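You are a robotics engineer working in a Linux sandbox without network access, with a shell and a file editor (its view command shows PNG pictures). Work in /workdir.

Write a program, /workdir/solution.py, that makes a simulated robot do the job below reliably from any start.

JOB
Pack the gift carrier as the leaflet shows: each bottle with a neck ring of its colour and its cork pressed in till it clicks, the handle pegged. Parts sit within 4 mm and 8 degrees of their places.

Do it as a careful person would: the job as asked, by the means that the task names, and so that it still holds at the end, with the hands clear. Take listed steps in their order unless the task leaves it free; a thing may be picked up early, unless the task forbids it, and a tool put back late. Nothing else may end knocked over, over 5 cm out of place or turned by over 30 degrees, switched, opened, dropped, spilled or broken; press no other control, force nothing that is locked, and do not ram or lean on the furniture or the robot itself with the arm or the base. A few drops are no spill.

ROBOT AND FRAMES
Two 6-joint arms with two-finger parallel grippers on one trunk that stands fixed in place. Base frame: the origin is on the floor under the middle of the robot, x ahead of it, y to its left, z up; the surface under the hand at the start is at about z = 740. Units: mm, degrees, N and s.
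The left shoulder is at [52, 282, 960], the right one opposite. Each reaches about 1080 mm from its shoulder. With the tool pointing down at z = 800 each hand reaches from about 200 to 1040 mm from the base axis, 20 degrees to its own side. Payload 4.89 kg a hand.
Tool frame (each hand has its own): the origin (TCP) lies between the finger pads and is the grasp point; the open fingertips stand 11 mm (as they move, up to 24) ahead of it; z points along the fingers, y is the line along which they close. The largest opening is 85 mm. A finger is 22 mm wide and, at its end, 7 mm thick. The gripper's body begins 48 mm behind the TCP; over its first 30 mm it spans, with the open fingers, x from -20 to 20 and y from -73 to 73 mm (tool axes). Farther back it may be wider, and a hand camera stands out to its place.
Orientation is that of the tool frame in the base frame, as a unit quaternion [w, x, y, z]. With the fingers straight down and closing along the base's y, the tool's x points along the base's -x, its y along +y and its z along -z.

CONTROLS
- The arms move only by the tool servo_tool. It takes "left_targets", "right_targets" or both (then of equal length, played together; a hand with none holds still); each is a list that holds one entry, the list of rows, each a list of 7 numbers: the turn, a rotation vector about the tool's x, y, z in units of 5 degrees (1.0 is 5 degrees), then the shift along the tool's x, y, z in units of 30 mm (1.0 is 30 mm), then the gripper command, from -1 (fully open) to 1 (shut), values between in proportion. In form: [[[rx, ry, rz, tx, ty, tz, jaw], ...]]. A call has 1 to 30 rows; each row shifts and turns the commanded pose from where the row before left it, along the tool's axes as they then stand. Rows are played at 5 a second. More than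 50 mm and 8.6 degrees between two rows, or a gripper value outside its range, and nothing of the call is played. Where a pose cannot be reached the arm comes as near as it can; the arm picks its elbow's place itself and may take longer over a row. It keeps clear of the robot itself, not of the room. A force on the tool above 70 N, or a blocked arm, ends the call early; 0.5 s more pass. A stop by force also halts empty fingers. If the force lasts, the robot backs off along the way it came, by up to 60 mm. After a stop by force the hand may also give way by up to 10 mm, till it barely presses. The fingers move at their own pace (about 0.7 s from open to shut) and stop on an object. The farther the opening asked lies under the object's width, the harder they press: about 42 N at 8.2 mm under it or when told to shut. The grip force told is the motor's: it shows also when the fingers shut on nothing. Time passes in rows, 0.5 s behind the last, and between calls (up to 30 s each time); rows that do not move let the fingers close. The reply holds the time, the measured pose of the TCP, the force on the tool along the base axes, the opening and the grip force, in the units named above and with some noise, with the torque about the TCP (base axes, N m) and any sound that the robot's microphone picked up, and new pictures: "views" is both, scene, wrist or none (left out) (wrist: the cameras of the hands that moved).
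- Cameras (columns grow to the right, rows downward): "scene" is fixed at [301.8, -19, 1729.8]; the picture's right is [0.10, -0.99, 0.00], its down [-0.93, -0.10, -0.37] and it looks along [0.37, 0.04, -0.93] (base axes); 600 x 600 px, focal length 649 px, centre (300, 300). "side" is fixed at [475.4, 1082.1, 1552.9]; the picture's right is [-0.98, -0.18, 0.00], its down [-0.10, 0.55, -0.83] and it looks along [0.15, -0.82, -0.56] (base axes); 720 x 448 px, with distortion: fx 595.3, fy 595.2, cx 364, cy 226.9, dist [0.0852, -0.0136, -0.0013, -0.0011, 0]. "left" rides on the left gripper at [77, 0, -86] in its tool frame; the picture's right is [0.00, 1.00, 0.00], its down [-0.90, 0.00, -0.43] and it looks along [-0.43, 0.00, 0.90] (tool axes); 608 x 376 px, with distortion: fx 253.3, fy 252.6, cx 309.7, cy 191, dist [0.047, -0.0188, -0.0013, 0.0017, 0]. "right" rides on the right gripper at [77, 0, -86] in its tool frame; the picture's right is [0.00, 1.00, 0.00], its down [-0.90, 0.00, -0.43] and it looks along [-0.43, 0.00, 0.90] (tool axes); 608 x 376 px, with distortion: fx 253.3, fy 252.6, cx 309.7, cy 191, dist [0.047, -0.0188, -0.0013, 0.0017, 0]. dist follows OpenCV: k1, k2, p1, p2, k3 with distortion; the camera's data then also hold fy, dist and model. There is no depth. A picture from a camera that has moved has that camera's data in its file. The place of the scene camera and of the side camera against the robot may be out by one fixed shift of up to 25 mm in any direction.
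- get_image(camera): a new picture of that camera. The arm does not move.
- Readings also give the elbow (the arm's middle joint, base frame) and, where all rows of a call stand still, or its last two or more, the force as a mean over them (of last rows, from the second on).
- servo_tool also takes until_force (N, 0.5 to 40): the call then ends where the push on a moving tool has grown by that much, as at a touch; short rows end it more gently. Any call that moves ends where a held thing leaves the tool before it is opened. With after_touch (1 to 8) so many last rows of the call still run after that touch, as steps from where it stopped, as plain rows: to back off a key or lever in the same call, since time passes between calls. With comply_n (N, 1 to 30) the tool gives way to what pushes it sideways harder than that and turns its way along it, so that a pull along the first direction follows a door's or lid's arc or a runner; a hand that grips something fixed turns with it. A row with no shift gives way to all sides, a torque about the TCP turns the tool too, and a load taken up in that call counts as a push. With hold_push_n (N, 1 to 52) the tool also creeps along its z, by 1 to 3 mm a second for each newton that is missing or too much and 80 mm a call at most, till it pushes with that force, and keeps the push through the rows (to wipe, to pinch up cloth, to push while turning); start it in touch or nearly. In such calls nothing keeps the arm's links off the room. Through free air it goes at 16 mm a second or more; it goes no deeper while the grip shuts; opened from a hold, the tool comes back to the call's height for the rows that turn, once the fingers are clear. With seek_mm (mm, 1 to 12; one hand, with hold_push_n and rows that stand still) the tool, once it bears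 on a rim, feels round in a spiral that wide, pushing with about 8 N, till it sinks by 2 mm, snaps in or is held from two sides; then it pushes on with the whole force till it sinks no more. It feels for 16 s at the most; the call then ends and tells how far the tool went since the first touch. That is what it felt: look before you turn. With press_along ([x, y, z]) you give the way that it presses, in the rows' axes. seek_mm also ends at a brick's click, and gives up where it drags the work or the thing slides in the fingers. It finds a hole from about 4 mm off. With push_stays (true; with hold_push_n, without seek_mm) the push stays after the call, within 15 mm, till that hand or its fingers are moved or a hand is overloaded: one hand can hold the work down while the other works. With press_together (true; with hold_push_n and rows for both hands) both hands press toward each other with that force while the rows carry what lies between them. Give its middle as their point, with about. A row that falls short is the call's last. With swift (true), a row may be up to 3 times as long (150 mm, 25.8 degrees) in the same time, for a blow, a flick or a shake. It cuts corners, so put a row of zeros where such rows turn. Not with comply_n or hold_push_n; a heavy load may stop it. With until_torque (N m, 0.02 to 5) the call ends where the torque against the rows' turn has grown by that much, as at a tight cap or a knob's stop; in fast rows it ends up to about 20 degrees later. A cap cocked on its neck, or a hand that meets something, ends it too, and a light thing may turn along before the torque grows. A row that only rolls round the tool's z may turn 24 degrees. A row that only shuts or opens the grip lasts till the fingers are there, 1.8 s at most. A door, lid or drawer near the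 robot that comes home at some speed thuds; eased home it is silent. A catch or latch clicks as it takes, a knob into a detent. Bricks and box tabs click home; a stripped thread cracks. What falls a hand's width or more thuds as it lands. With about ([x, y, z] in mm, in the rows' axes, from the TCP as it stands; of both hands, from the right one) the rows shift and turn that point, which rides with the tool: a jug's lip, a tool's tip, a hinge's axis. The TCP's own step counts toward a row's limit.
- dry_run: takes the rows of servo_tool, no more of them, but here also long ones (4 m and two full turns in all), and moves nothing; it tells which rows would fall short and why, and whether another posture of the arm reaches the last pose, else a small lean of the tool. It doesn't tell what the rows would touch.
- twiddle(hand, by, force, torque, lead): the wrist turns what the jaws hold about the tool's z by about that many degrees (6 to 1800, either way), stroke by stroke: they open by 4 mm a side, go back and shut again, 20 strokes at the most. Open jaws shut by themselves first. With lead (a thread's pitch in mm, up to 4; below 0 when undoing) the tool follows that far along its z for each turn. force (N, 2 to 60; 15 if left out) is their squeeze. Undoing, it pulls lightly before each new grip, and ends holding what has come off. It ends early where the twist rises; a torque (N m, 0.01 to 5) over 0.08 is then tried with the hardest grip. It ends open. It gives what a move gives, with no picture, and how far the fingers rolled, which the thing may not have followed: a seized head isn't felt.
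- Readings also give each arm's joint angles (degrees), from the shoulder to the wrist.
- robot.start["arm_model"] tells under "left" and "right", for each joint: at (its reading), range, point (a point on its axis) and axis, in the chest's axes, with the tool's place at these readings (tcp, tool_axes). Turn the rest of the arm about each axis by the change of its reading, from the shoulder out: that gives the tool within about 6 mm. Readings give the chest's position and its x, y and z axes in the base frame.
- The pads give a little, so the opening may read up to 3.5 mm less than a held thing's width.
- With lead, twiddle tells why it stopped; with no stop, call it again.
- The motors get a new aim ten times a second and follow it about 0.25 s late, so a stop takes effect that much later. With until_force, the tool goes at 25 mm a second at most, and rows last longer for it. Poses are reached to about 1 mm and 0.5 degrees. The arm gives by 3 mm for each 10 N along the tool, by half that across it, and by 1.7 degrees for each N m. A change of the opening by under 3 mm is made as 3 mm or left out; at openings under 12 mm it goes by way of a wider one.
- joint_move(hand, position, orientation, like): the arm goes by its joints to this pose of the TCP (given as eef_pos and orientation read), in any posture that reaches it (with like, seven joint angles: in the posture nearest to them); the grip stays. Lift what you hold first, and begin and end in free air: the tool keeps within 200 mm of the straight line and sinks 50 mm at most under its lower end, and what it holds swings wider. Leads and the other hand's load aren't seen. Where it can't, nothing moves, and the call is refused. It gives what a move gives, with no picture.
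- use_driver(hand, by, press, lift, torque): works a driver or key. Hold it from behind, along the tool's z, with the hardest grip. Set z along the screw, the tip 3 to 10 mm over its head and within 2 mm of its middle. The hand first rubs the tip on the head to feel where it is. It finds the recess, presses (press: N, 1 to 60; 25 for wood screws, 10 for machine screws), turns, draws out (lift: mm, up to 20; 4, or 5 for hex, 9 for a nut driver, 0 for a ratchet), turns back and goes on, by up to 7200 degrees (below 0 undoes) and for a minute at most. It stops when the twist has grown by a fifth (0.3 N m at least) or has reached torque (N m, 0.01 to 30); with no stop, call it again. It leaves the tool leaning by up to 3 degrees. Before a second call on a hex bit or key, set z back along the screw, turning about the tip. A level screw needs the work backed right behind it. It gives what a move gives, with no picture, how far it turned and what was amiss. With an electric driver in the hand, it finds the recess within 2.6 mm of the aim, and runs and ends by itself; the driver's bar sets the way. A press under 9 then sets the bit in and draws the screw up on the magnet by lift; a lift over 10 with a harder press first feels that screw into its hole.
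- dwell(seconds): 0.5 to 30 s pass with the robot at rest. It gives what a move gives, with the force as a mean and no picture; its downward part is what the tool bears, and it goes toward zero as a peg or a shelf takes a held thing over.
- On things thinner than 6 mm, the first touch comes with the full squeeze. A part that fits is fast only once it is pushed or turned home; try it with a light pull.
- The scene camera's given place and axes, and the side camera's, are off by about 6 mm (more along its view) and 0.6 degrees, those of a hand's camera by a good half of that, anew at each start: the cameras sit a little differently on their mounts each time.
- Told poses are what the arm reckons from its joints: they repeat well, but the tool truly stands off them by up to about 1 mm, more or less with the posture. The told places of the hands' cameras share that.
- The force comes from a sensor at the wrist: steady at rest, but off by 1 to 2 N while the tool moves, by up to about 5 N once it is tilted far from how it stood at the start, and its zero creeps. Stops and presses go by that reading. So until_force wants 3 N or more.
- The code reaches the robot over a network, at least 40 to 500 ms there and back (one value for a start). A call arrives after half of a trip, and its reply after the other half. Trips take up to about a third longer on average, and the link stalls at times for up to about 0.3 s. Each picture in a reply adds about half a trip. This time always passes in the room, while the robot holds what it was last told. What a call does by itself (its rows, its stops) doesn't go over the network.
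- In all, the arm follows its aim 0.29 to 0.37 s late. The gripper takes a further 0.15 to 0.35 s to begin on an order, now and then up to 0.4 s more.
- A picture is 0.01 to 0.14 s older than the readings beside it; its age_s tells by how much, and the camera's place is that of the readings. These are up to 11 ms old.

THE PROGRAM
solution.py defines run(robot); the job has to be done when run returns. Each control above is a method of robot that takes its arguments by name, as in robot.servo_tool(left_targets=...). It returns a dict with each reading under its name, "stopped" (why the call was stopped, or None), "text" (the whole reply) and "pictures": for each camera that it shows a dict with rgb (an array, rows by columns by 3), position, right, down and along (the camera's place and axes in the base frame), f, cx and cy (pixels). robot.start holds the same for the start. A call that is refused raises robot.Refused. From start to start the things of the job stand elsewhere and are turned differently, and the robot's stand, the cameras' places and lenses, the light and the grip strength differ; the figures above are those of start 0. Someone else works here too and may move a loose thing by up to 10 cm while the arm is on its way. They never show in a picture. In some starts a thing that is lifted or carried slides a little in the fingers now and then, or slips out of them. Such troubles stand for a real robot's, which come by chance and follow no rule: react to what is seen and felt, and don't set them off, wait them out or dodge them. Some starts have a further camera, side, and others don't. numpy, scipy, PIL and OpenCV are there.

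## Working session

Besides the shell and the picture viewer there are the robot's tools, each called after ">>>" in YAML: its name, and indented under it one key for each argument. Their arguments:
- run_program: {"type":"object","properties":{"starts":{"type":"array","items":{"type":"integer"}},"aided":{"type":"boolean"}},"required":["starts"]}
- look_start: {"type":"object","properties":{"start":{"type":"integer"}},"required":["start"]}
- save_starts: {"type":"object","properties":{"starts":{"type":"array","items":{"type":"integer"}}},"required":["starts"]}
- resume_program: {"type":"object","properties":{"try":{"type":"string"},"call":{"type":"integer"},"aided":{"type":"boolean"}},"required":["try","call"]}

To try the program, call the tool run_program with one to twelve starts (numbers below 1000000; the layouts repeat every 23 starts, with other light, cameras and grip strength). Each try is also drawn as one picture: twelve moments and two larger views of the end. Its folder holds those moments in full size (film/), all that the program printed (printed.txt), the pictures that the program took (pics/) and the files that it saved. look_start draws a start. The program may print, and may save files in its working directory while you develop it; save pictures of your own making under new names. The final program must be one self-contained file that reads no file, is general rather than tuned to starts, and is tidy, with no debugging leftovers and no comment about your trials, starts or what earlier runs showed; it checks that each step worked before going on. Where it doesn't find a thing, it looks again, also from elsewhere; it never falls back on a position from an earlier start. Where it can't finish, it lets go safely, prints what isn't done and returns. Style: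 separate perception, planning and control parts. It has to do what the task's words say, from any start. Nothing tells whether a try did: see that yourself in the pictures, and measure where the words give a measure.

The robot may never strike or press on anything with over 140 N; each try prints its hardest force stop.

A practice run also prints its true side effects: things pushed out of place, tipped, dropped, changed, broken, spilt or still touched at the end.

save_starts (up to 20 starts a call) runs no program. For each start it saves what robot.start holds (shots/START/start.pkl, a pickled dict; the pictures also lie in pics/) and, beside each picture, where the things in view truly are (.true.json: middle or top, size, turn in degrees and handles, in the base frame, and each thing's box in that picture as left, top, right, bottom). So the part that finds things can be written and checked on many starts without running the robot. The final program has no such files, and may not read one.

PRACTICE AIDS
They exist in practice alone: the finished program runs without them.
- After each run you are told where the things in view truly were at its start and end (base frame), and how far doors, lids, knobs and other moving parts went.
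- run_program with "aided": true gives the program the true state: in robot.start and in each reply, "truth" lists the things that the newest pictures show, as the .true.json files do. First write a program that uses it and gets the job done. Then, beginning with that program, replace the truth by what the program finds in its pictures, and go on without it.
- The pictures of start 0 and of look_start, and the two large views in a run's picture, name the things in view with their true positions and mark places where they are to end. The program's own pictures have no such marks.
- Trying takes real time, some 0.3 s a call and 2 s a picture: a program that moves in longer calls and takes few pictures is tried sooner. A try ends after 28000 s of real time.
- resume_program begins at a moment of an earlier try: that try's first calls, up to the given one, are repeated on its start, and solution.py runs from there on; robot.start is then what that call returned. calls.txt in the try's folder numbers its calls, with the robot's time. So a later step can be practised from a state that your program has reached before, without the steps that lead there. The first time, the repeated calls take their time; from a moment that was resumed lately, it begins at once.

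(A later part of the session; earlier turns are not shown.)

>>> run_program:
  starts: [1,15,20,18]
  aided: true

```text
start 1: the program ran to its end; ended at 1122 s after 449 calls; force stops 0; side effects: carrier bar is still touched; picture: runs/013_start1/film.png
truly, at the start (base frame, mm): 
truly, at the end (base frame, mm): 
[246] Setback: the left hand was stopped on its way: stopped in row 11 (left hand): the held thing left the tool; the commanded pose is now the measured one. [246] Setback: the yellow ring has slipped out of the fingers. [339] Setback: the carrier has moved. [413] Setback: the carrier is not where it was. [425] Setback: the carrier is not where it was. [437] Setback: the carrier is not where it was. [449] Setback: the carrier is not where it was. RuntimeError('too many setbacks') | packed 14

start 15: the program ran to its end; ended at 1134 s after 453 calls; force stops 0; side effects: none; picture: runs/013_start15/film.png
truly, at the start (base frame, mm): 
truly, at the end (base frame, mm): bottle carrier middle [824.0, 123.0, 828.0], turned -81.0 degrees; slotted divider middle [824.0, 123.0, 774.0], turned -81.0 degrees; slotted divider middle [824.0, 123.0, 774.0], turned -171.0 degrees; small sloe gin bottle middle [846.0, 152.0, 808.0], turned 144.0 degrees; neck ring middle [805.0, 94.0, 844.0], turned -20.0 degrees; small sloe gin bottle middle [804.0, 95.0, 808.0], turned -174.0 degrees; neck ring middle [845.0, 152.0, 844.0], turned -29.0 degrees; small elderflower bottle middle [854.0, 103.0, 808.0], turned 122.0 degrees; neck ring middle [797.0, 146.0, 844.0], turned 85.0 degrees; small elderflower bottle middle [796.0, 146.0, 808.0], turned 128.0 degrees; neck ring middle [854.0, 103.0, 844.0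], turned -109.0 degrees; handle bar middle [580.0, -154.0, 746.0], turned -107.0 degrees; brass peg middle [599.0, 15.0, 754.0], turned -178.0 degrees; brass peg middle [756.0, 5.0, 754.0], turned 76.0 degrees; cork stopper middle [804.0, 95.0, 868.0], turned 105.0 degrees; cork stopper middle [92.0, 156.0, 56.0], turned 67.0 degrees
[319] Setback: the carrier has moved. [412] Setback: the left hand was stopped on its way: stopped in row 7 (left hand): the held thing left the tool; the commanded pose is now the measured one. [412] Setback: the handle bar has slipped out of the fingers. [432] Setback: the left hand was stopped on its way: stopped in row 5 (left hand): the held thing left the tool; the commanded pose is now the measured one. [432] Setback: the handle bar has slipped out of the fingers. [452] Setback: the left  | packed 14

start 20: the program ran to its end; ended at 1308 s after 463 calls; force stops 0; side effects: carrier bar is still touched; picture: runs/013_start20/film.png
truly, at the start (base frame, mm): 
truly, at the end (base frame, mm): 
[391] Setback: the carrier is not where it was. [406] Setback: the carrier is not where it was. [420] Setback: the carrier is not where it was. [434] Setback: the carrier is not where it was. [448] Setback: the carrier is not where it was. [462] Setback: the carrier is not where it was. | packed 14

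start 18: the program ran to its end; ended at 1018 s after 373 calls; force stops 0; side effects: none; picture: runs/013_start18/film.png
truly, at the start (base frame, mm): 
truly, at the end (base frame, mm): bottle carrier middle [823.0, 226.0, 828.0], turned -91.0 degrees; slotted divider middle [823.0, 227.0, 774.0], turned -91.0 degrees; slotted divider middle [823.0, 226.0, 774.0], turned 179.0 degrees; small sloe gin bottle middle [798.0, 201.0, 808.0], turned -74.0 degrees; neck ring middle [848.0, 251.0, 844.0], turned -47.0 degrees; small sloe gin bottle middle [849.0, 251.0, 808.0], turned 53.0 degrees; neck ring middle [798.0, 200.0, 844.0], turned -74.0 degrees; small elderflower bottle middle [799.0, 252.0, 808.0], turned 164.0 degrees; neck ring middle [800.0, 252.0, 844.0], turned -136.0 degrees; small elderflower bottle middle [848.0, 199.0, 808.0], turned -126.0 degrees; neck ring middle [848.0, 199.0, 844.0], turned -163.0 degrees; handle bar middle [936.0, -8.0, 746.0], turned -94.0 degrees; brass peg middle [596.0, -94.0, 754.0], turned 10.0 degrees; brass peg middle [716.0, 123.0, 754.0], turned -1.0 degrees; cork stopper middle [799.0, 252.0, 868.0], turned 35.0 degrees; cork stopper middle [514.0, -55.0, 750.0], turned -2.0 degrees
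[329] Setback: the left hand was stopped on its way: stopped in row 7 (left hand): the held thing left the tool; the commanded pose is now the measured one. [329] Setback: the cork has slipped out of the fingers. [345] Setback: the cork has moved. [353] Setback: the cork has moved. [363] Setback: the fingers missed the cork. [367] Setback: the cork has moved. [373] Setback: the cork has moved. RuntimeError('too many setbacks') | packed 12
```

```bash
cd /workdir && grep -n "TAKE\|>>>\|reached\|!" runs/013_start1/log.txt | cut -c1-210 | head -70; echo; sed -n 1,45p runs/013_start1/log.txt | cut -c1-170
```

```text
1:TAKE slot-up divider [774.5 231.9 745.6] call 31 t74 left c3.6 -0/-71>-0/89 tip [16.9 -0.  44.5]
18:  reached [ 0.3 -0.1 -0.3 -0.1 -0.1  0.1] F [ 0.2 -0.2  0.8]
21:TAKE slot-down divider [815.7 245.7 745.8] call 58 t167 left c1.9 -10/109>-10/-1 tip [-28.2   0.   35.5]
35:  reached [-1.2  0.5  0.4  0.2 -0.2  0.1] F [0.4 0.1 0.7]
38:TAKE red bottle [912.6 225.4 740.1] call 81 t217 left c1.2 +10/139>+10/104 tip [  2.4   0.6 100.5]
50:  reached [-2.6  0.2 -0.2  0.2  0.3 -0.1] F [-0.6 -0.5 -1.8]
53:TAKE red bottle [580.6 156.1 739.9] call 104 t270 left c1.6 +0/-166>+0/-76 tip [  0.    0.  100.5]
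65:  reached [-0.8 -0.6 -0.1 -0.  -0.1 -0. ] F [-0.3 -0.4 -1.3]
68:TAKE yellow bottle [907.6  93.  740.1] call 127 t331 left c1.2 +20/130>+20/89 tip [  2.5  -0.  103.5]
80:  reached [-0.4  1.3  0.6  0.3  0.1 -0.2] F [-1.3 -0.7  0.6]
83:TAKE yellow bottle [713.3 352.9 739.8] call 151 t387 left c1.1 +10/1>+10/-106 tip [ -2.4   0.6 103.5]
95:  reached [ 2.1 -0.7 -0.5  0.   0.2 -0.2] F [ 0.   0.  -2.1]
98:TAKE red ring [524.   74.  740.1] call 173 t438 right c2.1 +0/136>+0/-76 tip [0.  0.  1.5]
119:  reached [ 3.8  0.3  0.4  0.1 -0.  -0.2] F [0.  0.2 0. ]
123:TAKE red ring [ 861.2 -170.2  739.9] call 210 t518 right c4.5 +20/-148>+20/-91 tip [-7.5  0.   6. ]
138:  reached [ 2.5  0.8  0.  -0.1  0.1 -0.1] F [ 1.3 -0.2  0.9]
142:TAKE yellow ring [547.5 -49.  739.7] call 233 t565 left c2.8 +0/76>+0/-121 tip [0. 0. 3.]
148:      ! 246 stopped in row 11 (left hand): the held thing left the tool; the commanded pose is now the measured one | heard: thud ['stopped', 'text', 'time_s', 'heard', 'stopped in row 11 (left hand)', 'tru
149:>>> Setback: the left hand was stopped on its way: stopped in row 11 (left hand): the held thing left the tool; the commanded pose is now the measured one.
150:>>> Setback: the yellow ring has slipped out of the fingers.
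151:TAKE yellow ring [580.3 -25.8 739.9] call 256 t628 left c2.1 +0/75>+0/-121 tip [0.  0.  1.5]
166:  reached [ 1.7 -0.  -2.6 -0.1  0.1  0.2] F [-0.9 -0.3  1. ]
170:TAKE yellow ring [909.6 149.8 739.7] call 279 t678 left c3.5 +10/138>+10/89 tip [ 5.  -0.   4.5]
184:  reached [-0.9 -0.   0.2  0.  -0.1 -0.1] F [-1.5 -0.5  1.7]
188:TAKE cork [ 559.  -151.3  740. ] call 301 t729 left c1.6 +0/-150>+0/-91 tip [ 0.   0.  12.5]
202:  reached [ -1.8   1.5 -43.4   0.5  -0.7  -0.1] F [-4.6  5.4 24.8]
206:TAKE cork [695.4   6.3 739.8] call 324 t783 left c1.7 +0/-163>+0/124 tip [ 0.   0.  12.5]
215:>>> Setback: the carrier has moved.
225:  reached [  2.7   1.8 -22.8   0.5  -0.3  -0.2] F [-2.9 -3.8 31.7]
226:      ! 350 None | heard: thud ['stopped', 'text', 'time_s', 'heard', 'truth', 'pictures']
230:TAKE cork [654.2  68.  739.9] call 352 t859 left c1.6 +0/-134>+0/-86 tip [ 0.   0.  12.5]
244:  reached [  0.5   1.6 -23.9   0.7  -0.2  -0.1] F [-4.4 -0.9 32.3]
248:TAKE cork [966.4 -13.8 739.4] call 374 t905 right c2.9 +30/-145>+30/-89 tip [-2.5  0.  14. ]
263:      ! 397 None | heard: snap ['stopped', 'text', 'time_s', 'heard', 'truth', 'pictures']
264:  reached [  2.1   2.1 -13.1   0.7   1.4   0.1] F [-3.9 -2.2 37. ]
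268:TAKE handle bar [ 788.3 -315.2  739.9] call 400 t962 right c5.3 +0/13>+0/-89 tip [73.5  0.   1.5]
276:>>> Setback: the carrier is not where it was.
280:>>> Setback: the carrier is not where it was.
284:>>> Setback: the carrier is not where it was.
288:>>> Setback: the carrier is not where it was.

TAKE slot-up divider [774.5 231.9 745.6] call 31 t74 left c3.6 -0/-71>-0/89 tip [16.9 -0.  44.5]
    v14 rack ok [-0.1  0.4  0.1 -0.  -0.  -0. ] e0.54 m1.30 
    v14 slot-up divider ok [-0.1  0.5  0.1  0.  -0.1 -0. ] e0.63  
    v15 rack ok [ 0.  -0.6  0.1 -0.  -0.   0.1] e0.40 m1.22 
    v15 slot-up divider ok [ 0.1 -0.5  0.1  0.  -0.1  0.1] e0.36  
    feel 39 free [ 0.4  0.9 -0.5] F [-0.1 -0.5  0.3] M [ 70 -20   0]
    open 0 4.9 grip 39.9 F [-0.1 -0.4  0.5]
  LEAVE [784.5  66.6 748.1] on carrier call 41
    v16 hand  [-0.1 -0.2  0.   0.1 -0.  -0. ] e0.63 alt 0.71 [-0.6  2.5 -1. ] w 4.9 F [ 0.1 -0.  -0.1] ERR[-0.4 -0.2 -0.5] tilt 1/0.2
    v16 carrier ok [ 0.3 -0.1 -0.2  0.  -0.  -0. ] e0.69 m1.39 ERR[ 0.7  0.5 -0.2] tilt 0/0.1
    feel 47 free [ 0.5  0.1 -0.4] F [-0.2 -0.6  0.1] M [ 90 -30  10]
    v17 hand  [ 0.1 -0.   0.   0.   0.   0. ] e0.69 alt 0.72 [-0.5  1.7 -0.6] w 4.9 F [-0.2 -0.3  0.1] ERR[ 0.1 -0.2 -0.4] tilt 1/0.2
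    v17 carrier ok [-0.4 -0.1  0.1  0.  -0.   0.1] e0.72 m1.41 ERR[ 0.4  0.3 -0.1] tilt 0/0.1
    feel 50 free [-0.4  0.4 -0. ] F [-0.5 -0.3  0.2] M [ 30 -70   0]
    v18 hand  [-0.  0. -0. -0.  0. -0.] e0.00 alt 0.00 [-0. -0.  0.] w 4.9 F [-0.4 -0.2  0.1] ERR[-0.  -0.3 -0.3] tilt 0/0.0
    v18 carrier ok [ 0.  -0.  -0.1  0.   0.  -0. ] e0.78 m1.45 ERR[ 0.4  0.3 -0.2] tilt 0/0.1
    feel 55 HIT [ 0.1 -0.2  2.7] F [ 0.2 -0.2  0.8] M [50 10  0]
  reached [ 0.3 -0.1 -0.3 -0.1 -0.1  0.1] F [ 0.2 -0.2  0.8]
    v19 carrier ok [ 0.  0.  0.  0. -0. -0.] e0.79 m1.46 ERR[ 0.4  0.4 -0.2] tilt 0/0.1
    v19 slot-up divider ok [ 0.   0.1  0.   0.  -0.  -0. ] e0.00  ERR[ 0.3  0.2 -0.2] tilt 0/0.1
TAKE slot-down divider [815.7 245.7 745.8] call 58 t167 left c1.9 -10/109>-10/-1 tip [-28.2   0.   35.5]
    v20 rack ok [ 0.3  0.4  0.   0.  -0.  -0.1] e0.77 m1.45 
    v20 slot-down divider ok [ 0.2  0.5  0.   0.  -0.1 -0.1] e0.78  ERR[-0.1  0.2 -0.2] tilt 180/0.3
    v21 rack ok [ 0.1 -0.2  0.2 -0.   0.  -0. ] e0.63 m1.36 
    v21 slot-down divider ok [ 0.3 -0.3  0.1 -0.   0.1  0.2] e0.59  ERR[ 0.2 -0.1 -0.1] tilt 180/0.2
    feel 66 free [ 0.4 -0.2  0.2] F [0.1 0.3 0.3] M [-60  10   0]
    open 0 4.9 grip 40.3 F [0.2 0.2 0.1]
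  LEAVE [784.5  66.5 747.8] on carrier call 68
    v22 hand  [-0.1 -0.  -0.  -0.  -0.   0. ] e0.64 alt 0.67 [-1.2  0.6  1.1] w 4.9 F [ 0.4  0.2 -0. ] ERR[-0.4 -0.3  0.5] tilt 180/0.4
    v22 carrier ok [ 0.  0. -0. -0.  0. -0.] e0.80 m1.46 ERR[ 0.4  0.4 -0.2] tilt 0/0.1
    feel 73 free [-0.5  0.3  0.1] F [0.8 0.  0. ] M [  0 120 -10]
    v23 hand  [ 0.1 -0.   0.   0.   0.   0.1] e0.57 alt 0.61 [ 1.1 -2.5  1.7] w 4.9 F [ 0.7 -0.   0.3] ERR[ 0.1 -0.  -0. ] tilt 180/0.4
    v23 carrier ok [-0.2 -0.  -0.1 -0.   0.  -0. ] e0.78 m1.45 ERR[ 0.3  0.4 -0.4] tilt 0/0.1
    feel 78 HIT [-1.4  0.3  3.3] F [0.4 0.1 0.7] M [-30  60 -10]
  reached [-1.2  0.5  0.4  0.2 -0.2  0.1] F [0.4 0.1 0.7]
    v24 carrier ok [-0.4  0.6  0.4  0.   0.   0. ] e0.80 m1.46 ERR[-0.2  0.   0. ] tilt 0/0.1
    v24 slot-down divider ok [-0.6  0.3  0.4 -0.   0.   0. ] e0.46  ERR[-0.5  0.3  0. ] tilt 180/0.0
TAKE red bottle [912.6 225.4 740.1] call 81 t217 left c1.2 +10/139>+10/104 tip [  2.4   0.6 100.5]
    v25 bottle ok [-1.7  2.   0.   0.  -0.   0.1] e0.37 m0.88 ERR[-2.   2.4  0.1] tilt 0/0.0
    v26 bottle ok [ 0.3  0.5  0.  -0.  -0.  -0.4] e0.27 m0.73 ERR[-1.7  2.9  0.1] tilt 0/0.0
    feel 90 free [ 0.1 -0.2 -0. ] F [-0.1 -0.4  0.5] M [ 90 -10  10]
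    open 0 18.9 grip 43.1 F [-0.3 -0.4  0.6]
  LEAVE [758.1  42.4 748. ] on carrier call 92
    v27 hand  [ 0.2 -0.1  0.   0.   0.  -0. ] e0.30 alt 0.45 [ 6.2 -7.6  2.9] w 18.9 F [-0.7 -0.5 -1.8] ERR[-0.4  2.8 -0.2] tilt 1/0.3
    v27 carrier ok [ 0.2  0.3 -0.  -0.  -0.   0.1] e0.70 m1.37 ERR[0.1 0.3 0. ] tilt 0/0.0
```

```bash
cd /workdir && ls && wc -l src/*.py && cat src/a_geometry.py src/b_parts.py
```

```text
__pycache__
dev
lib.py
mk.sh
mont.py
pics
plan_all.txt
runs
scenes
sh.py
shots
solution.py
src
start0
t1.py
t10.py
t11.py
t12.py
t13.py
t2.py
t3.py
t4.py
t5.py
t6.py
t7.py
t8.py
t9.py
tr.py
v
vl.py
  181 src/a_geometry.py
  204 src/b_parts.py
  476 src/c_perception.py
  413 src/d_planning.py
   94 src/e_control.py
  214 src/f_job.py
 1582 total
"""Packs the gift carrier: two dividers, four bottles with rings and corks, the handle and its pegs.

Parts of this file: geometry, part models, perception, planning, control, and the job itself.
Units are mm, degrees and N. A pose is a 4 x 4 matrix; unless said otherwise it is in the base frame.
"""
import itertools
import re
from dataclasses import dataclass
from functools import cached_property, lru_cache

import cv2
import numpy as np
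from scipy import ndimage
from scipy.spatial import ConvexHull
from scipy.spatial.transform import Rotation, Slerp

# ======================================================================================
# Geometry
# ======================================================================================

UP = np.array([0.0, 0.0, 1.0])


def pose(position=(0, 0, 0), rotation=None):
    result = np.eye(4)
    result[:3, 3] = position
    if rotation is not None:
        result[:3, :3] = rotation
    return result


def shift(x=0.0, y=0.0, z=0.0):
    return pose((x, y, z))


def turn(axis, degrees):
    i = "xyz".index(axis)
    j, k = (i + 1) % 3, (i + 2) % 3
    result = np.eye(4)
    result[j, j] = result[k, k] = np.cos(np.radians(degrees))
    result[k, j] = np.sin(np.radians(degrees))
    result[j, k] = -result[k, j]
    return result


def nudge(six):
    """The pose for a shift (three numbers) and a rotation vector in degrees (three more)."""
    return pose(six[:3], cv2.Rodrigues(np.radians(np.asarray(six[3:6], float)))[0])


def inverse(frame):
    return pose(-frame[:3, :3].T @ frame[:3, 3], frame[:3, :3].T)


def apply(frame, points):
    return np.asarray(points, float) @ frame[:3, :3].T + frame[:3, 3]


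def moved(frame, offset):
    return pose(frame[:3, 3] + offset, frame[:3, :3])


def rotation_vector(frame):
    return Rotation.from_matrix(frame[:3, :3]).as_rotvec(degrees=True)


def between(a, b, share):
    """The pose that lies this share of the way from a to b."""
    step = inverse(a) @ b
    return a @ nudge(share * np.concatenate([step[:3, 3], rotation_vector(step)]))


def separation(a, b):
    """Distance and angle between two poses."""
    return np.linalg.norm(a[:3, 3] - b[:3, 3]), np.linalg.norm(rotation_vector(inverse(a) @ b))


def heading(vector):
    return float(np.degrees(np.arctan2(vector[1], vector[0])))


def wrap(degrees):
    return (degrees + 180.0) % 360.0 - 180.0


def unit(vectors):
    vectors = np.asarray(vectors, float)
    return vectors / np.maximum(np.linalg.norm(vectors, axis=-1, keepdims=True), 1e-9)


def circle(radius, z=0.0, count=24):
    angles = np.linspace(0, 2 * np.pi, count, endpoint=False)
    return np.stack([radius * np.cos(angles), radius * np.sin(angles), np.full(count, z)], axis=1)


class Convex:
    """A convex body, given by its corners."""

    def __init__(self, corners):
        self.corners = np.asarray(corners, float)
        planes = np.unique(ConvexHull(self.corners).equations.round(5), axis=0)
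        self.normals, self.offsets = planes[:, :3], planes[:, 3]
        self.middle = (self.corners.min(axis=0) + self.corners.max(axis=0)) / 2
        self.radius = np.linalg.norm(self.corners - self.middle, axis=1).max()

    def distance(self, points):
        """Never more than the true distance; below zero inside."""
        return (points @ self.normals.T + self.offsets).max(axis=-1)

    def hides(self, points, eye, margin=-0.35):
        """Which of the points lie behind the body, grown by the margin, as seen from the eye."""
        at_points = points @ self.normals.T + self.offsets - margin
        rate = (self.normals @ eye + self.offsets - margin) - at_points
        crossing = -at_points / np.where(np.abs(rate) < 1e-9, 1e-9, rate)
        enter = np.where(rate <= -1e-9, crossing, 0.0).max(axis=1)
        leave = np.where(rate > -1e-9, crossing, 1.0).min(axis=1)
        return np.maximum(enter, 0.0) < np.minimum(leave, 1.0)


def box(xs, ys, zs):
    return Convex(list(itertools.product(xs, ys, zs)))


def lathe(profile, count=16):
    return Convex(np.vstack([circle(radius, z, count) for radius, z in profile]))


def samples_along(lines, spacing, end_gap=1.0):
    """Points and directions along polylines, leaving out their corners."""
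    points, directions = [np.zeros((0, 3))], [np.zeros((0, 3))]
    for line in lines:
        line = np.asarray(line, float)
        for a, b in zip(line[:-1], line[1:]):
            span = np.linalg.norm(b - a) - 2 * end_gap
            count = max(1, int(round(span / spacing)))
            steps = end_gap + span * (np.arange(count) + 0.5) / count
            points.append(a + steps[:, None] * unit(b - a))
            directions.append(np.tile(unit(b - a), (count, 1)))
    return np.vstack(points), np.vstack(directions)


def wall_surface(profile, spacing):
    """Points and outward normals of a wall round the z axis, a row for each step up its profile (radius, z)."""
    points, directions = samples_along([[(radius, 0, z) for radius, z in profile]], spacing, 0.0)
    spins = Rotation.from_euler("z", np.arange(0, 360, 4)[:, None], degrees=True).as_matrix()
    return [np.einsum("sij,pj->psi", spins, vectors) for vectors in (points, np.cross((0, 1, 0), directions))]


class Shape:
    """A rigid thing: opaque convex bodies, solids (if more than those is in the way), and visible edges.

    lines are straight edges; rims (radius, z) and walls (profiles of radius, z) lie round the z axis.
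    """

    def __init__(self, bodies, lines=(), rims=(), walls=(), solids=None, spacing=3.0):
        self.bodies, self.solids = bodies, solids or bodies
        self.corners = np.vstack([body.corners for body in self.solids])
        self.middle = (self.corners.min(axis=0) + self.corners.max(axis=0)) / 2
        self.radius = np.linalg.norm(self.corners - self.middle, axis=1).max()
        self.walls = [wall_surface(profile, spacing) for profile in walls]
        self.points, self.directions = samples_along(lines, spacing)
        for radius, z in rims:
            points = circle(radius, z, max(12, int(2 * np.pi * radius / spacing)))
            self.points = np.vstack([self.points, points])
            self.directions = np.vstack([self.directions, unit(np.cross(UP, points))])

    def hides(self, points, eye, margin=-0.35):
        return np.any([body.hides(points, eye, margin) for body in self.bodies], axis=0)

    def edges(self, eye):
        """The edge points, and their directions, that can be seen from the eye."""
        points, directions = [self.points], [self.directions]
        for surface, normals in self.walls:
            facing = ((eye - surface) * normals).sum(axis=2) > 0
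            outline = facing != np.roll(facing, 1, axis=1)
            outline[1:, ::2] |= (facing[1:] != facing[:-1])[:, ::2]
            points.append(surface[outline])
            directions.append(unit(np.cross(normals[outline], eye - surface[outline])))
        points, directions = np.vstack(points), np.vstack(directions)
        seen = ~self.hides(points, eye)
        return points[seen], directions[seen]


# ======================================================================================
# Part models
# ======================================================================================

TABLE = 740.0
DOWN = pose(rotation=np.diag([-1.0, 1.0, -1.0]))
PAD_LENGTH, PAD_HALF_WIDTH, PAD_THICKNESS = 37.5, 11.0, 6.6
CARRIER_FLOOR, CELL, RACK_TOP, BOARD_TOP = 8.0, 25.25, 17.5, 21.0
SIDES = (-1, 1)


@dataclass(eq=False)
class Kind:
    """A kind of thing. Its origin is the middle of its underside, as it sits in the finished carrier.

    rests are the ways in which it can stand on the table. The fingers close along its y axis, onto the
    points (x, z) of contact, which lie width apart.
    """
    name: str
    shape: Shape
    colours: tuple
    rests: tuple = (np.eye(4),)
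    is_round: bool = False
    width: float = 0.0
    contact: np.ndarray = None

    def symmetries(self):
        return np.array([turn("z", yaw) for yaw in range(0, 360, 15 if self.is_round else 180)])

    def yaws(self, rest, step):
        """The headings at which it looks different when it rests like this."""
        if self.is_round:
            return [0.0] if abs(rest[2, 2]) > 0.9 else np.arange(0.0, 360.0, step)
        return np.arange(-90.0, 90.0, step)


def rectangle(half_x, half_y, z):
    return [(i * half_x, j * half_y, z) for i, j in ((1, 1), (-1, 1), (-1, -1), (1, -1), (1, 1))]


def hole(x, y, z, radius):
    points = circle(radius, z, 10) + (x, y, 0)
    return np.vstack([points, points[:1]])


def grid(xs, zs):
    return np.array(list(itertools.product(xs, zs)), float)


def carrier_shape():
    """The handle runs along x, through the slots in the ears of the two gables."""
    half = [(55, 0), (55, 56), (18, 112), (18, 165), (15, 172), (8, 176)]
    outline = half + [(-y, z) for y, z in reversed(half)]
    bodies, lines = [box((-48, 48), (-48, 48), (0, CARRIER_FLOOR))], []
    for side in SIDES:
        faces = (48 * side, 58 * side)
        bodies += [Convex([(x, k * y, z) for x in faces for k in SIDES for y, z in part])
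                   for part in (half[:3], half[3:])]
        bodies += [box(faces, (-18, 18), (110, 152.2)), box((-49, 49), (48 * side, 55 * side), (0, 49.7))]
        bodies += [box(faces, (8.5 * k, 18 * k), (150, 166)) for k in SIDES]
        lines += [[(faces[0], y, z) for y, z in outline[1:-1]], [(faces[1], y, z) for y, z in outline]]
        lines += [[(x, y, z) for y, z in ((-8.5, 152.2), (8.5, 152.2), (8.5, 165), (-8.5, 165), (-8.5, 152.2))]
                  for x in faces]
        lines += [[(-48, y * side, 49.7), (48, y * side, 49.7)] for y in (48, 55)]
    return Shape(bodies, lines)


def divider_shape(slot_up):
    mouth, closed = (52, 0) if slot_up else (0, 52)
    outline = [(-2.8, 26), (-2.8, mouth), (-47.5, mouth), (-47.5, closed),
               (47.5, closed), (47.5, mouth), (2.8, mouth), (2.8, 26), (-2.8, 26)]
    bodies = [box((2.8 * side, 47.5 * side), (-2.5, 2.5), (0, 52)) for side in SIDES]
    lines = [[(x, 2.5 * side, z) for x, z in outline] for side in SIDES]
    lines += [[(x, -2.5, z), (x, 2.5, z)] for x, z in outline[1:7]]
    return Shape(bodies + [box((-4, 4), (-2.5, 2.5), (26, closed))], lines, spacing=2.0)


def bar_shape():
    corners = [(x * i, y * j, 6 + z * k) for x, y, z in ((73, 8, 6), (81, 6.5, 4.5))
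               for i in SIDES for j in SIDES for k in SIDES]
    lines = [[(-73, 8 * j, 6 + 6 * k), (73, 8 * j, 6 + 6 * k)] for j in SIDES for k in SIDES]
    lines += [[(81 * i, 6.5 * j, 6 + 4.5 * k) for j, k in ((1, 1), (-1, 1), (-1, -1), (1, -1), (1, 1))]
              for i in SIDES]
    return Shape([Convex(corners)], lines + [hole(66 * i, 0, 12, 3.5) for i in SIDES], spacing=2.0)


def ring_shape():
    rims = [circle(radius, z, 16) for radius in (10.5, 16) for z in (0, 12)]
    bodies = [Convex([rim[j] for rim in rims for j in (i - 1, i)]) for i in range(16)]
    return Shape(bodies, rims=[(16, 0), (16, 12), (10.5, 0), (10.5, 12)], walls=[[(16, 1), (16, 11)]], spacing=2.0)


def stopper_shape(shank, tip, neck, head, top):
    """A head of that radius between the heights neck and top, on a shank that tapers to its tip."""
    bodies = [lathe([(tip, 0), (shank, 4), (shank, neck + 1)]), lathe([(head, neck), (head, top)])]
    return Shape(bodies, rims=[(head, neck), (head, top), (tip, 0)],
                 walls=[[(head, neck + 1), (head, top - 1)], [(shank, 4), (shank, neck - 1)]], spacing=1.5)


def stopper_rests(head, top):
    return np.eye(4), shift(-top / 2, 0, head) @ turn("y", 90), shift(z=top) @ turn("y", 180)


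def bottle_shape():
    """The drink inside and the rim of the mouth show; the rest of the glass hardly does."""
    drink = [(19.4, 5), (19.4, 68), (19.1, 73), (18.2, 77.5), (16.5, 81.5), (14, 85)]
    glass = [lathe([(21, 0), (21, 76), (16.5, 86), (9, 91)]), lathe([(9, 89), (9, 120)])]
    return Shape([lathe(drink)], rims=[(9.2, 90.4), (8.9, 120), (6, 120)], walls=[drink], solids=glass, spacing=2.0)


def slab_shape(half_x, half_y, top, marks=()):
    lines = [rectangle(half_x, half_y, z) for z in (0, top)]
    return Shape([box((-half_x, half_x), (-half_y, half_y), (0, top))], lines + list(marks))


def leaflet_shape():
    """A sheet that leans back along x, on a prop."""
    face = [(152, -211, 263), (0, -211, 3), (0, 211, 3), (152, 211, 263)]
    return Shape([Convex(face + [(150, 211 * side, 0) for side in SIDES])], [face], spacing=8.0)


CORK_HOLES = [(x, -22.25) for x in (-75, -25, 25, 75)]
PEG_HOLES = [(x, 25.5) for x in (-25, 25)]
BOARD_MARKS = [hole(x, y, BOARD_TOP, 6.5) for x, y in CORK_HOLES] + [hole(x, y, BOARD_TOP, 3.7) for x, y in PEG_HOLES]
DIVIDER_CONTACT = grid([x for x in range(-47, 48) if abs(x) > 2], np.arange(0.5, 52))

LEAFLET = Kind("leaflet", leaflet_shape(), ("paper",))
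CARRIER = Kind("carrier", carrier_shape(), ("light wood",))
BOARD = Kind("board", slab_shape(97.5, 44, BOARD_TOP, BOARD_MARKS), ("light wood",), (np.eye(4), turn("z", 180)))
RACK = Kind("rack", slab_shape(58, 38, RACK_TOP), ("wood",))
LOWER_DIVIDER = Kind("slot-up divider", divider_shape(True), ("dark wood",), width=5, contact=DIVIDER_CONTACT)
UPPER_DIVIDER = Kind("slot-down divider", divider_shape(False), ("dark wood",), width=5, contact=DIVIDER_CONTACT)
BOTTLE = Kind("bottle", bottle_shape(), ("red", "yellow"), is_round=True, width=18,
              contact=grid([0], np.arange(94.5, 120)))
RING = Kind("ring", ring_shape(), ("red", "yellow"), is_round=True, width=32, contact=grid([0], np.arange(0.5, 12)))
CORK = Kind("cork", stopper_shape(5.8, 4.5, 14, 12, 26), ("dark wood",), stopper_rests(12, 26), is_round=True,
            width=24, contact=grid([0], np.arange(14.5, 26)))
BAR = Kind("handle bar", bar_shape(), ("dark wood",), width=16,
           contact=grid(np.arange(-72.5, 73), np.arange(0.5, 12)))
PEG = Kind("peg", stopper_shape(3, 2, 16.5, 7, 27), ("brass",), stopper_rests(7, 27), is_round=True,
           width=14, contact=grid([0], np.arange(17, 27)))
RACK_SEATS = [shift(0, 22 * side, 6) for side in SIDES]


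def finger_tip(width):
    """How far the fingertips stand ahead of the TCP at this opening."""
    return np.sqrt(57.5 ** 2 - (width / 2 - 5.7) ** 2) - 33.0


@lru_cache(maxsize=None)
def gripper_shape(width):
    """The fingers with their links and the palm, in the tool frame; the lines are the edges of the pads."""
    tip, inner, outer = finger_tip(width), width / 2, width / 2 + PAD_THICKNESS
    heel, front = tip - PAD_LENGTH, PAD_HALF_WIDTH
    elbow = np.array([62 + 0.15 * width, -61 - 0.27 * width])
    plates = [(front, [(inner, tip), (outer, tip), (inner, heel), (outer, heel)]),
              (9, [(outer, tip - 5), (inner + 12.5, tip - 7), (inner + 12.5, heel - 4), (outer, heel - 4)]),
              (19.5, [(inner, heel), (inner + 13, heel), (4, -75), (22, -85)]),
              (14, [(inner + 12, heel), (inner + 30, heel - 4), elbow, elbow - (2, 10), (40, -95), (25, -70)])]
    bodies = [Convex([(k * x, side * y, z) for k in SIDES for y, z in outline])
              for x, outline in plates for side in SIDES]
    bodies.append(Convex([(k * 20, side * y, z) for k in SIDES for side in SIDES
                          for y, z in ((18, -48), (42, -80), (42, -104))]))
    lines = [[(front, inner + 1.5, tip - 3), (front, inner + 1.5, heel + 1.5)],
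             [(front, outer, tip - 1), (front, outer, heel + 1.5)],
             [(front, inner + 1.5, heel), (front, outer, heel)],
             [(8, inner, tip + 0.1), (-8, inner, tip + 0.1)],
             [(-front, inner + 0.1, tip - 4), (-front, inner + 0.1, heel + 1.5)]]
    return Shape(bodies, [np.array(line) * (1, side, 1) for line in lines for side in SIDES], spacing=1.0)


HAND_FITTINGS = [box((-57, -30), (-17, 17), (-121, -83)), box((63, 102), (-15, 15), (-118, -83)),
                 Convex([(x, 14 * side, z) for side in SIDES for x, z in ((36, -118), (36, -132), (72, -100), (78, -115))]),
                 lathe([(38, -102), (38, -150)]), lathe([(48, -150), (48, -200)])]


@dataclass(eq=False)
class Thing:
    """A thing in the scene. Its seat is its pose on its holder (a thing or a hand), else in the base frame."""
    kind: Kind
    colour: str
    seat: np.ndarray = None
    holder: object = None

    @property
    def is_found(self):
        return self.seat is not None and (not isinstance(self.holder, Thing) or self.holder.is_found)

    @property
    def pose(self):
        return self.seat if self.holder is None else self.holder.pose @ self.seat

    @property
    def middle(self):
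        return apply(self.pose, self.kind.shape.middle)

    def put(self, frame, holder=None):
        self.holder = holder
        self.seat = frame if holder is None else inverse(holder.pose) @ frame

    def __str__(self):
        return f"{self.colour} {self.kind.name}" if len(self.kind.colours) > 1 else self.kind.name
```

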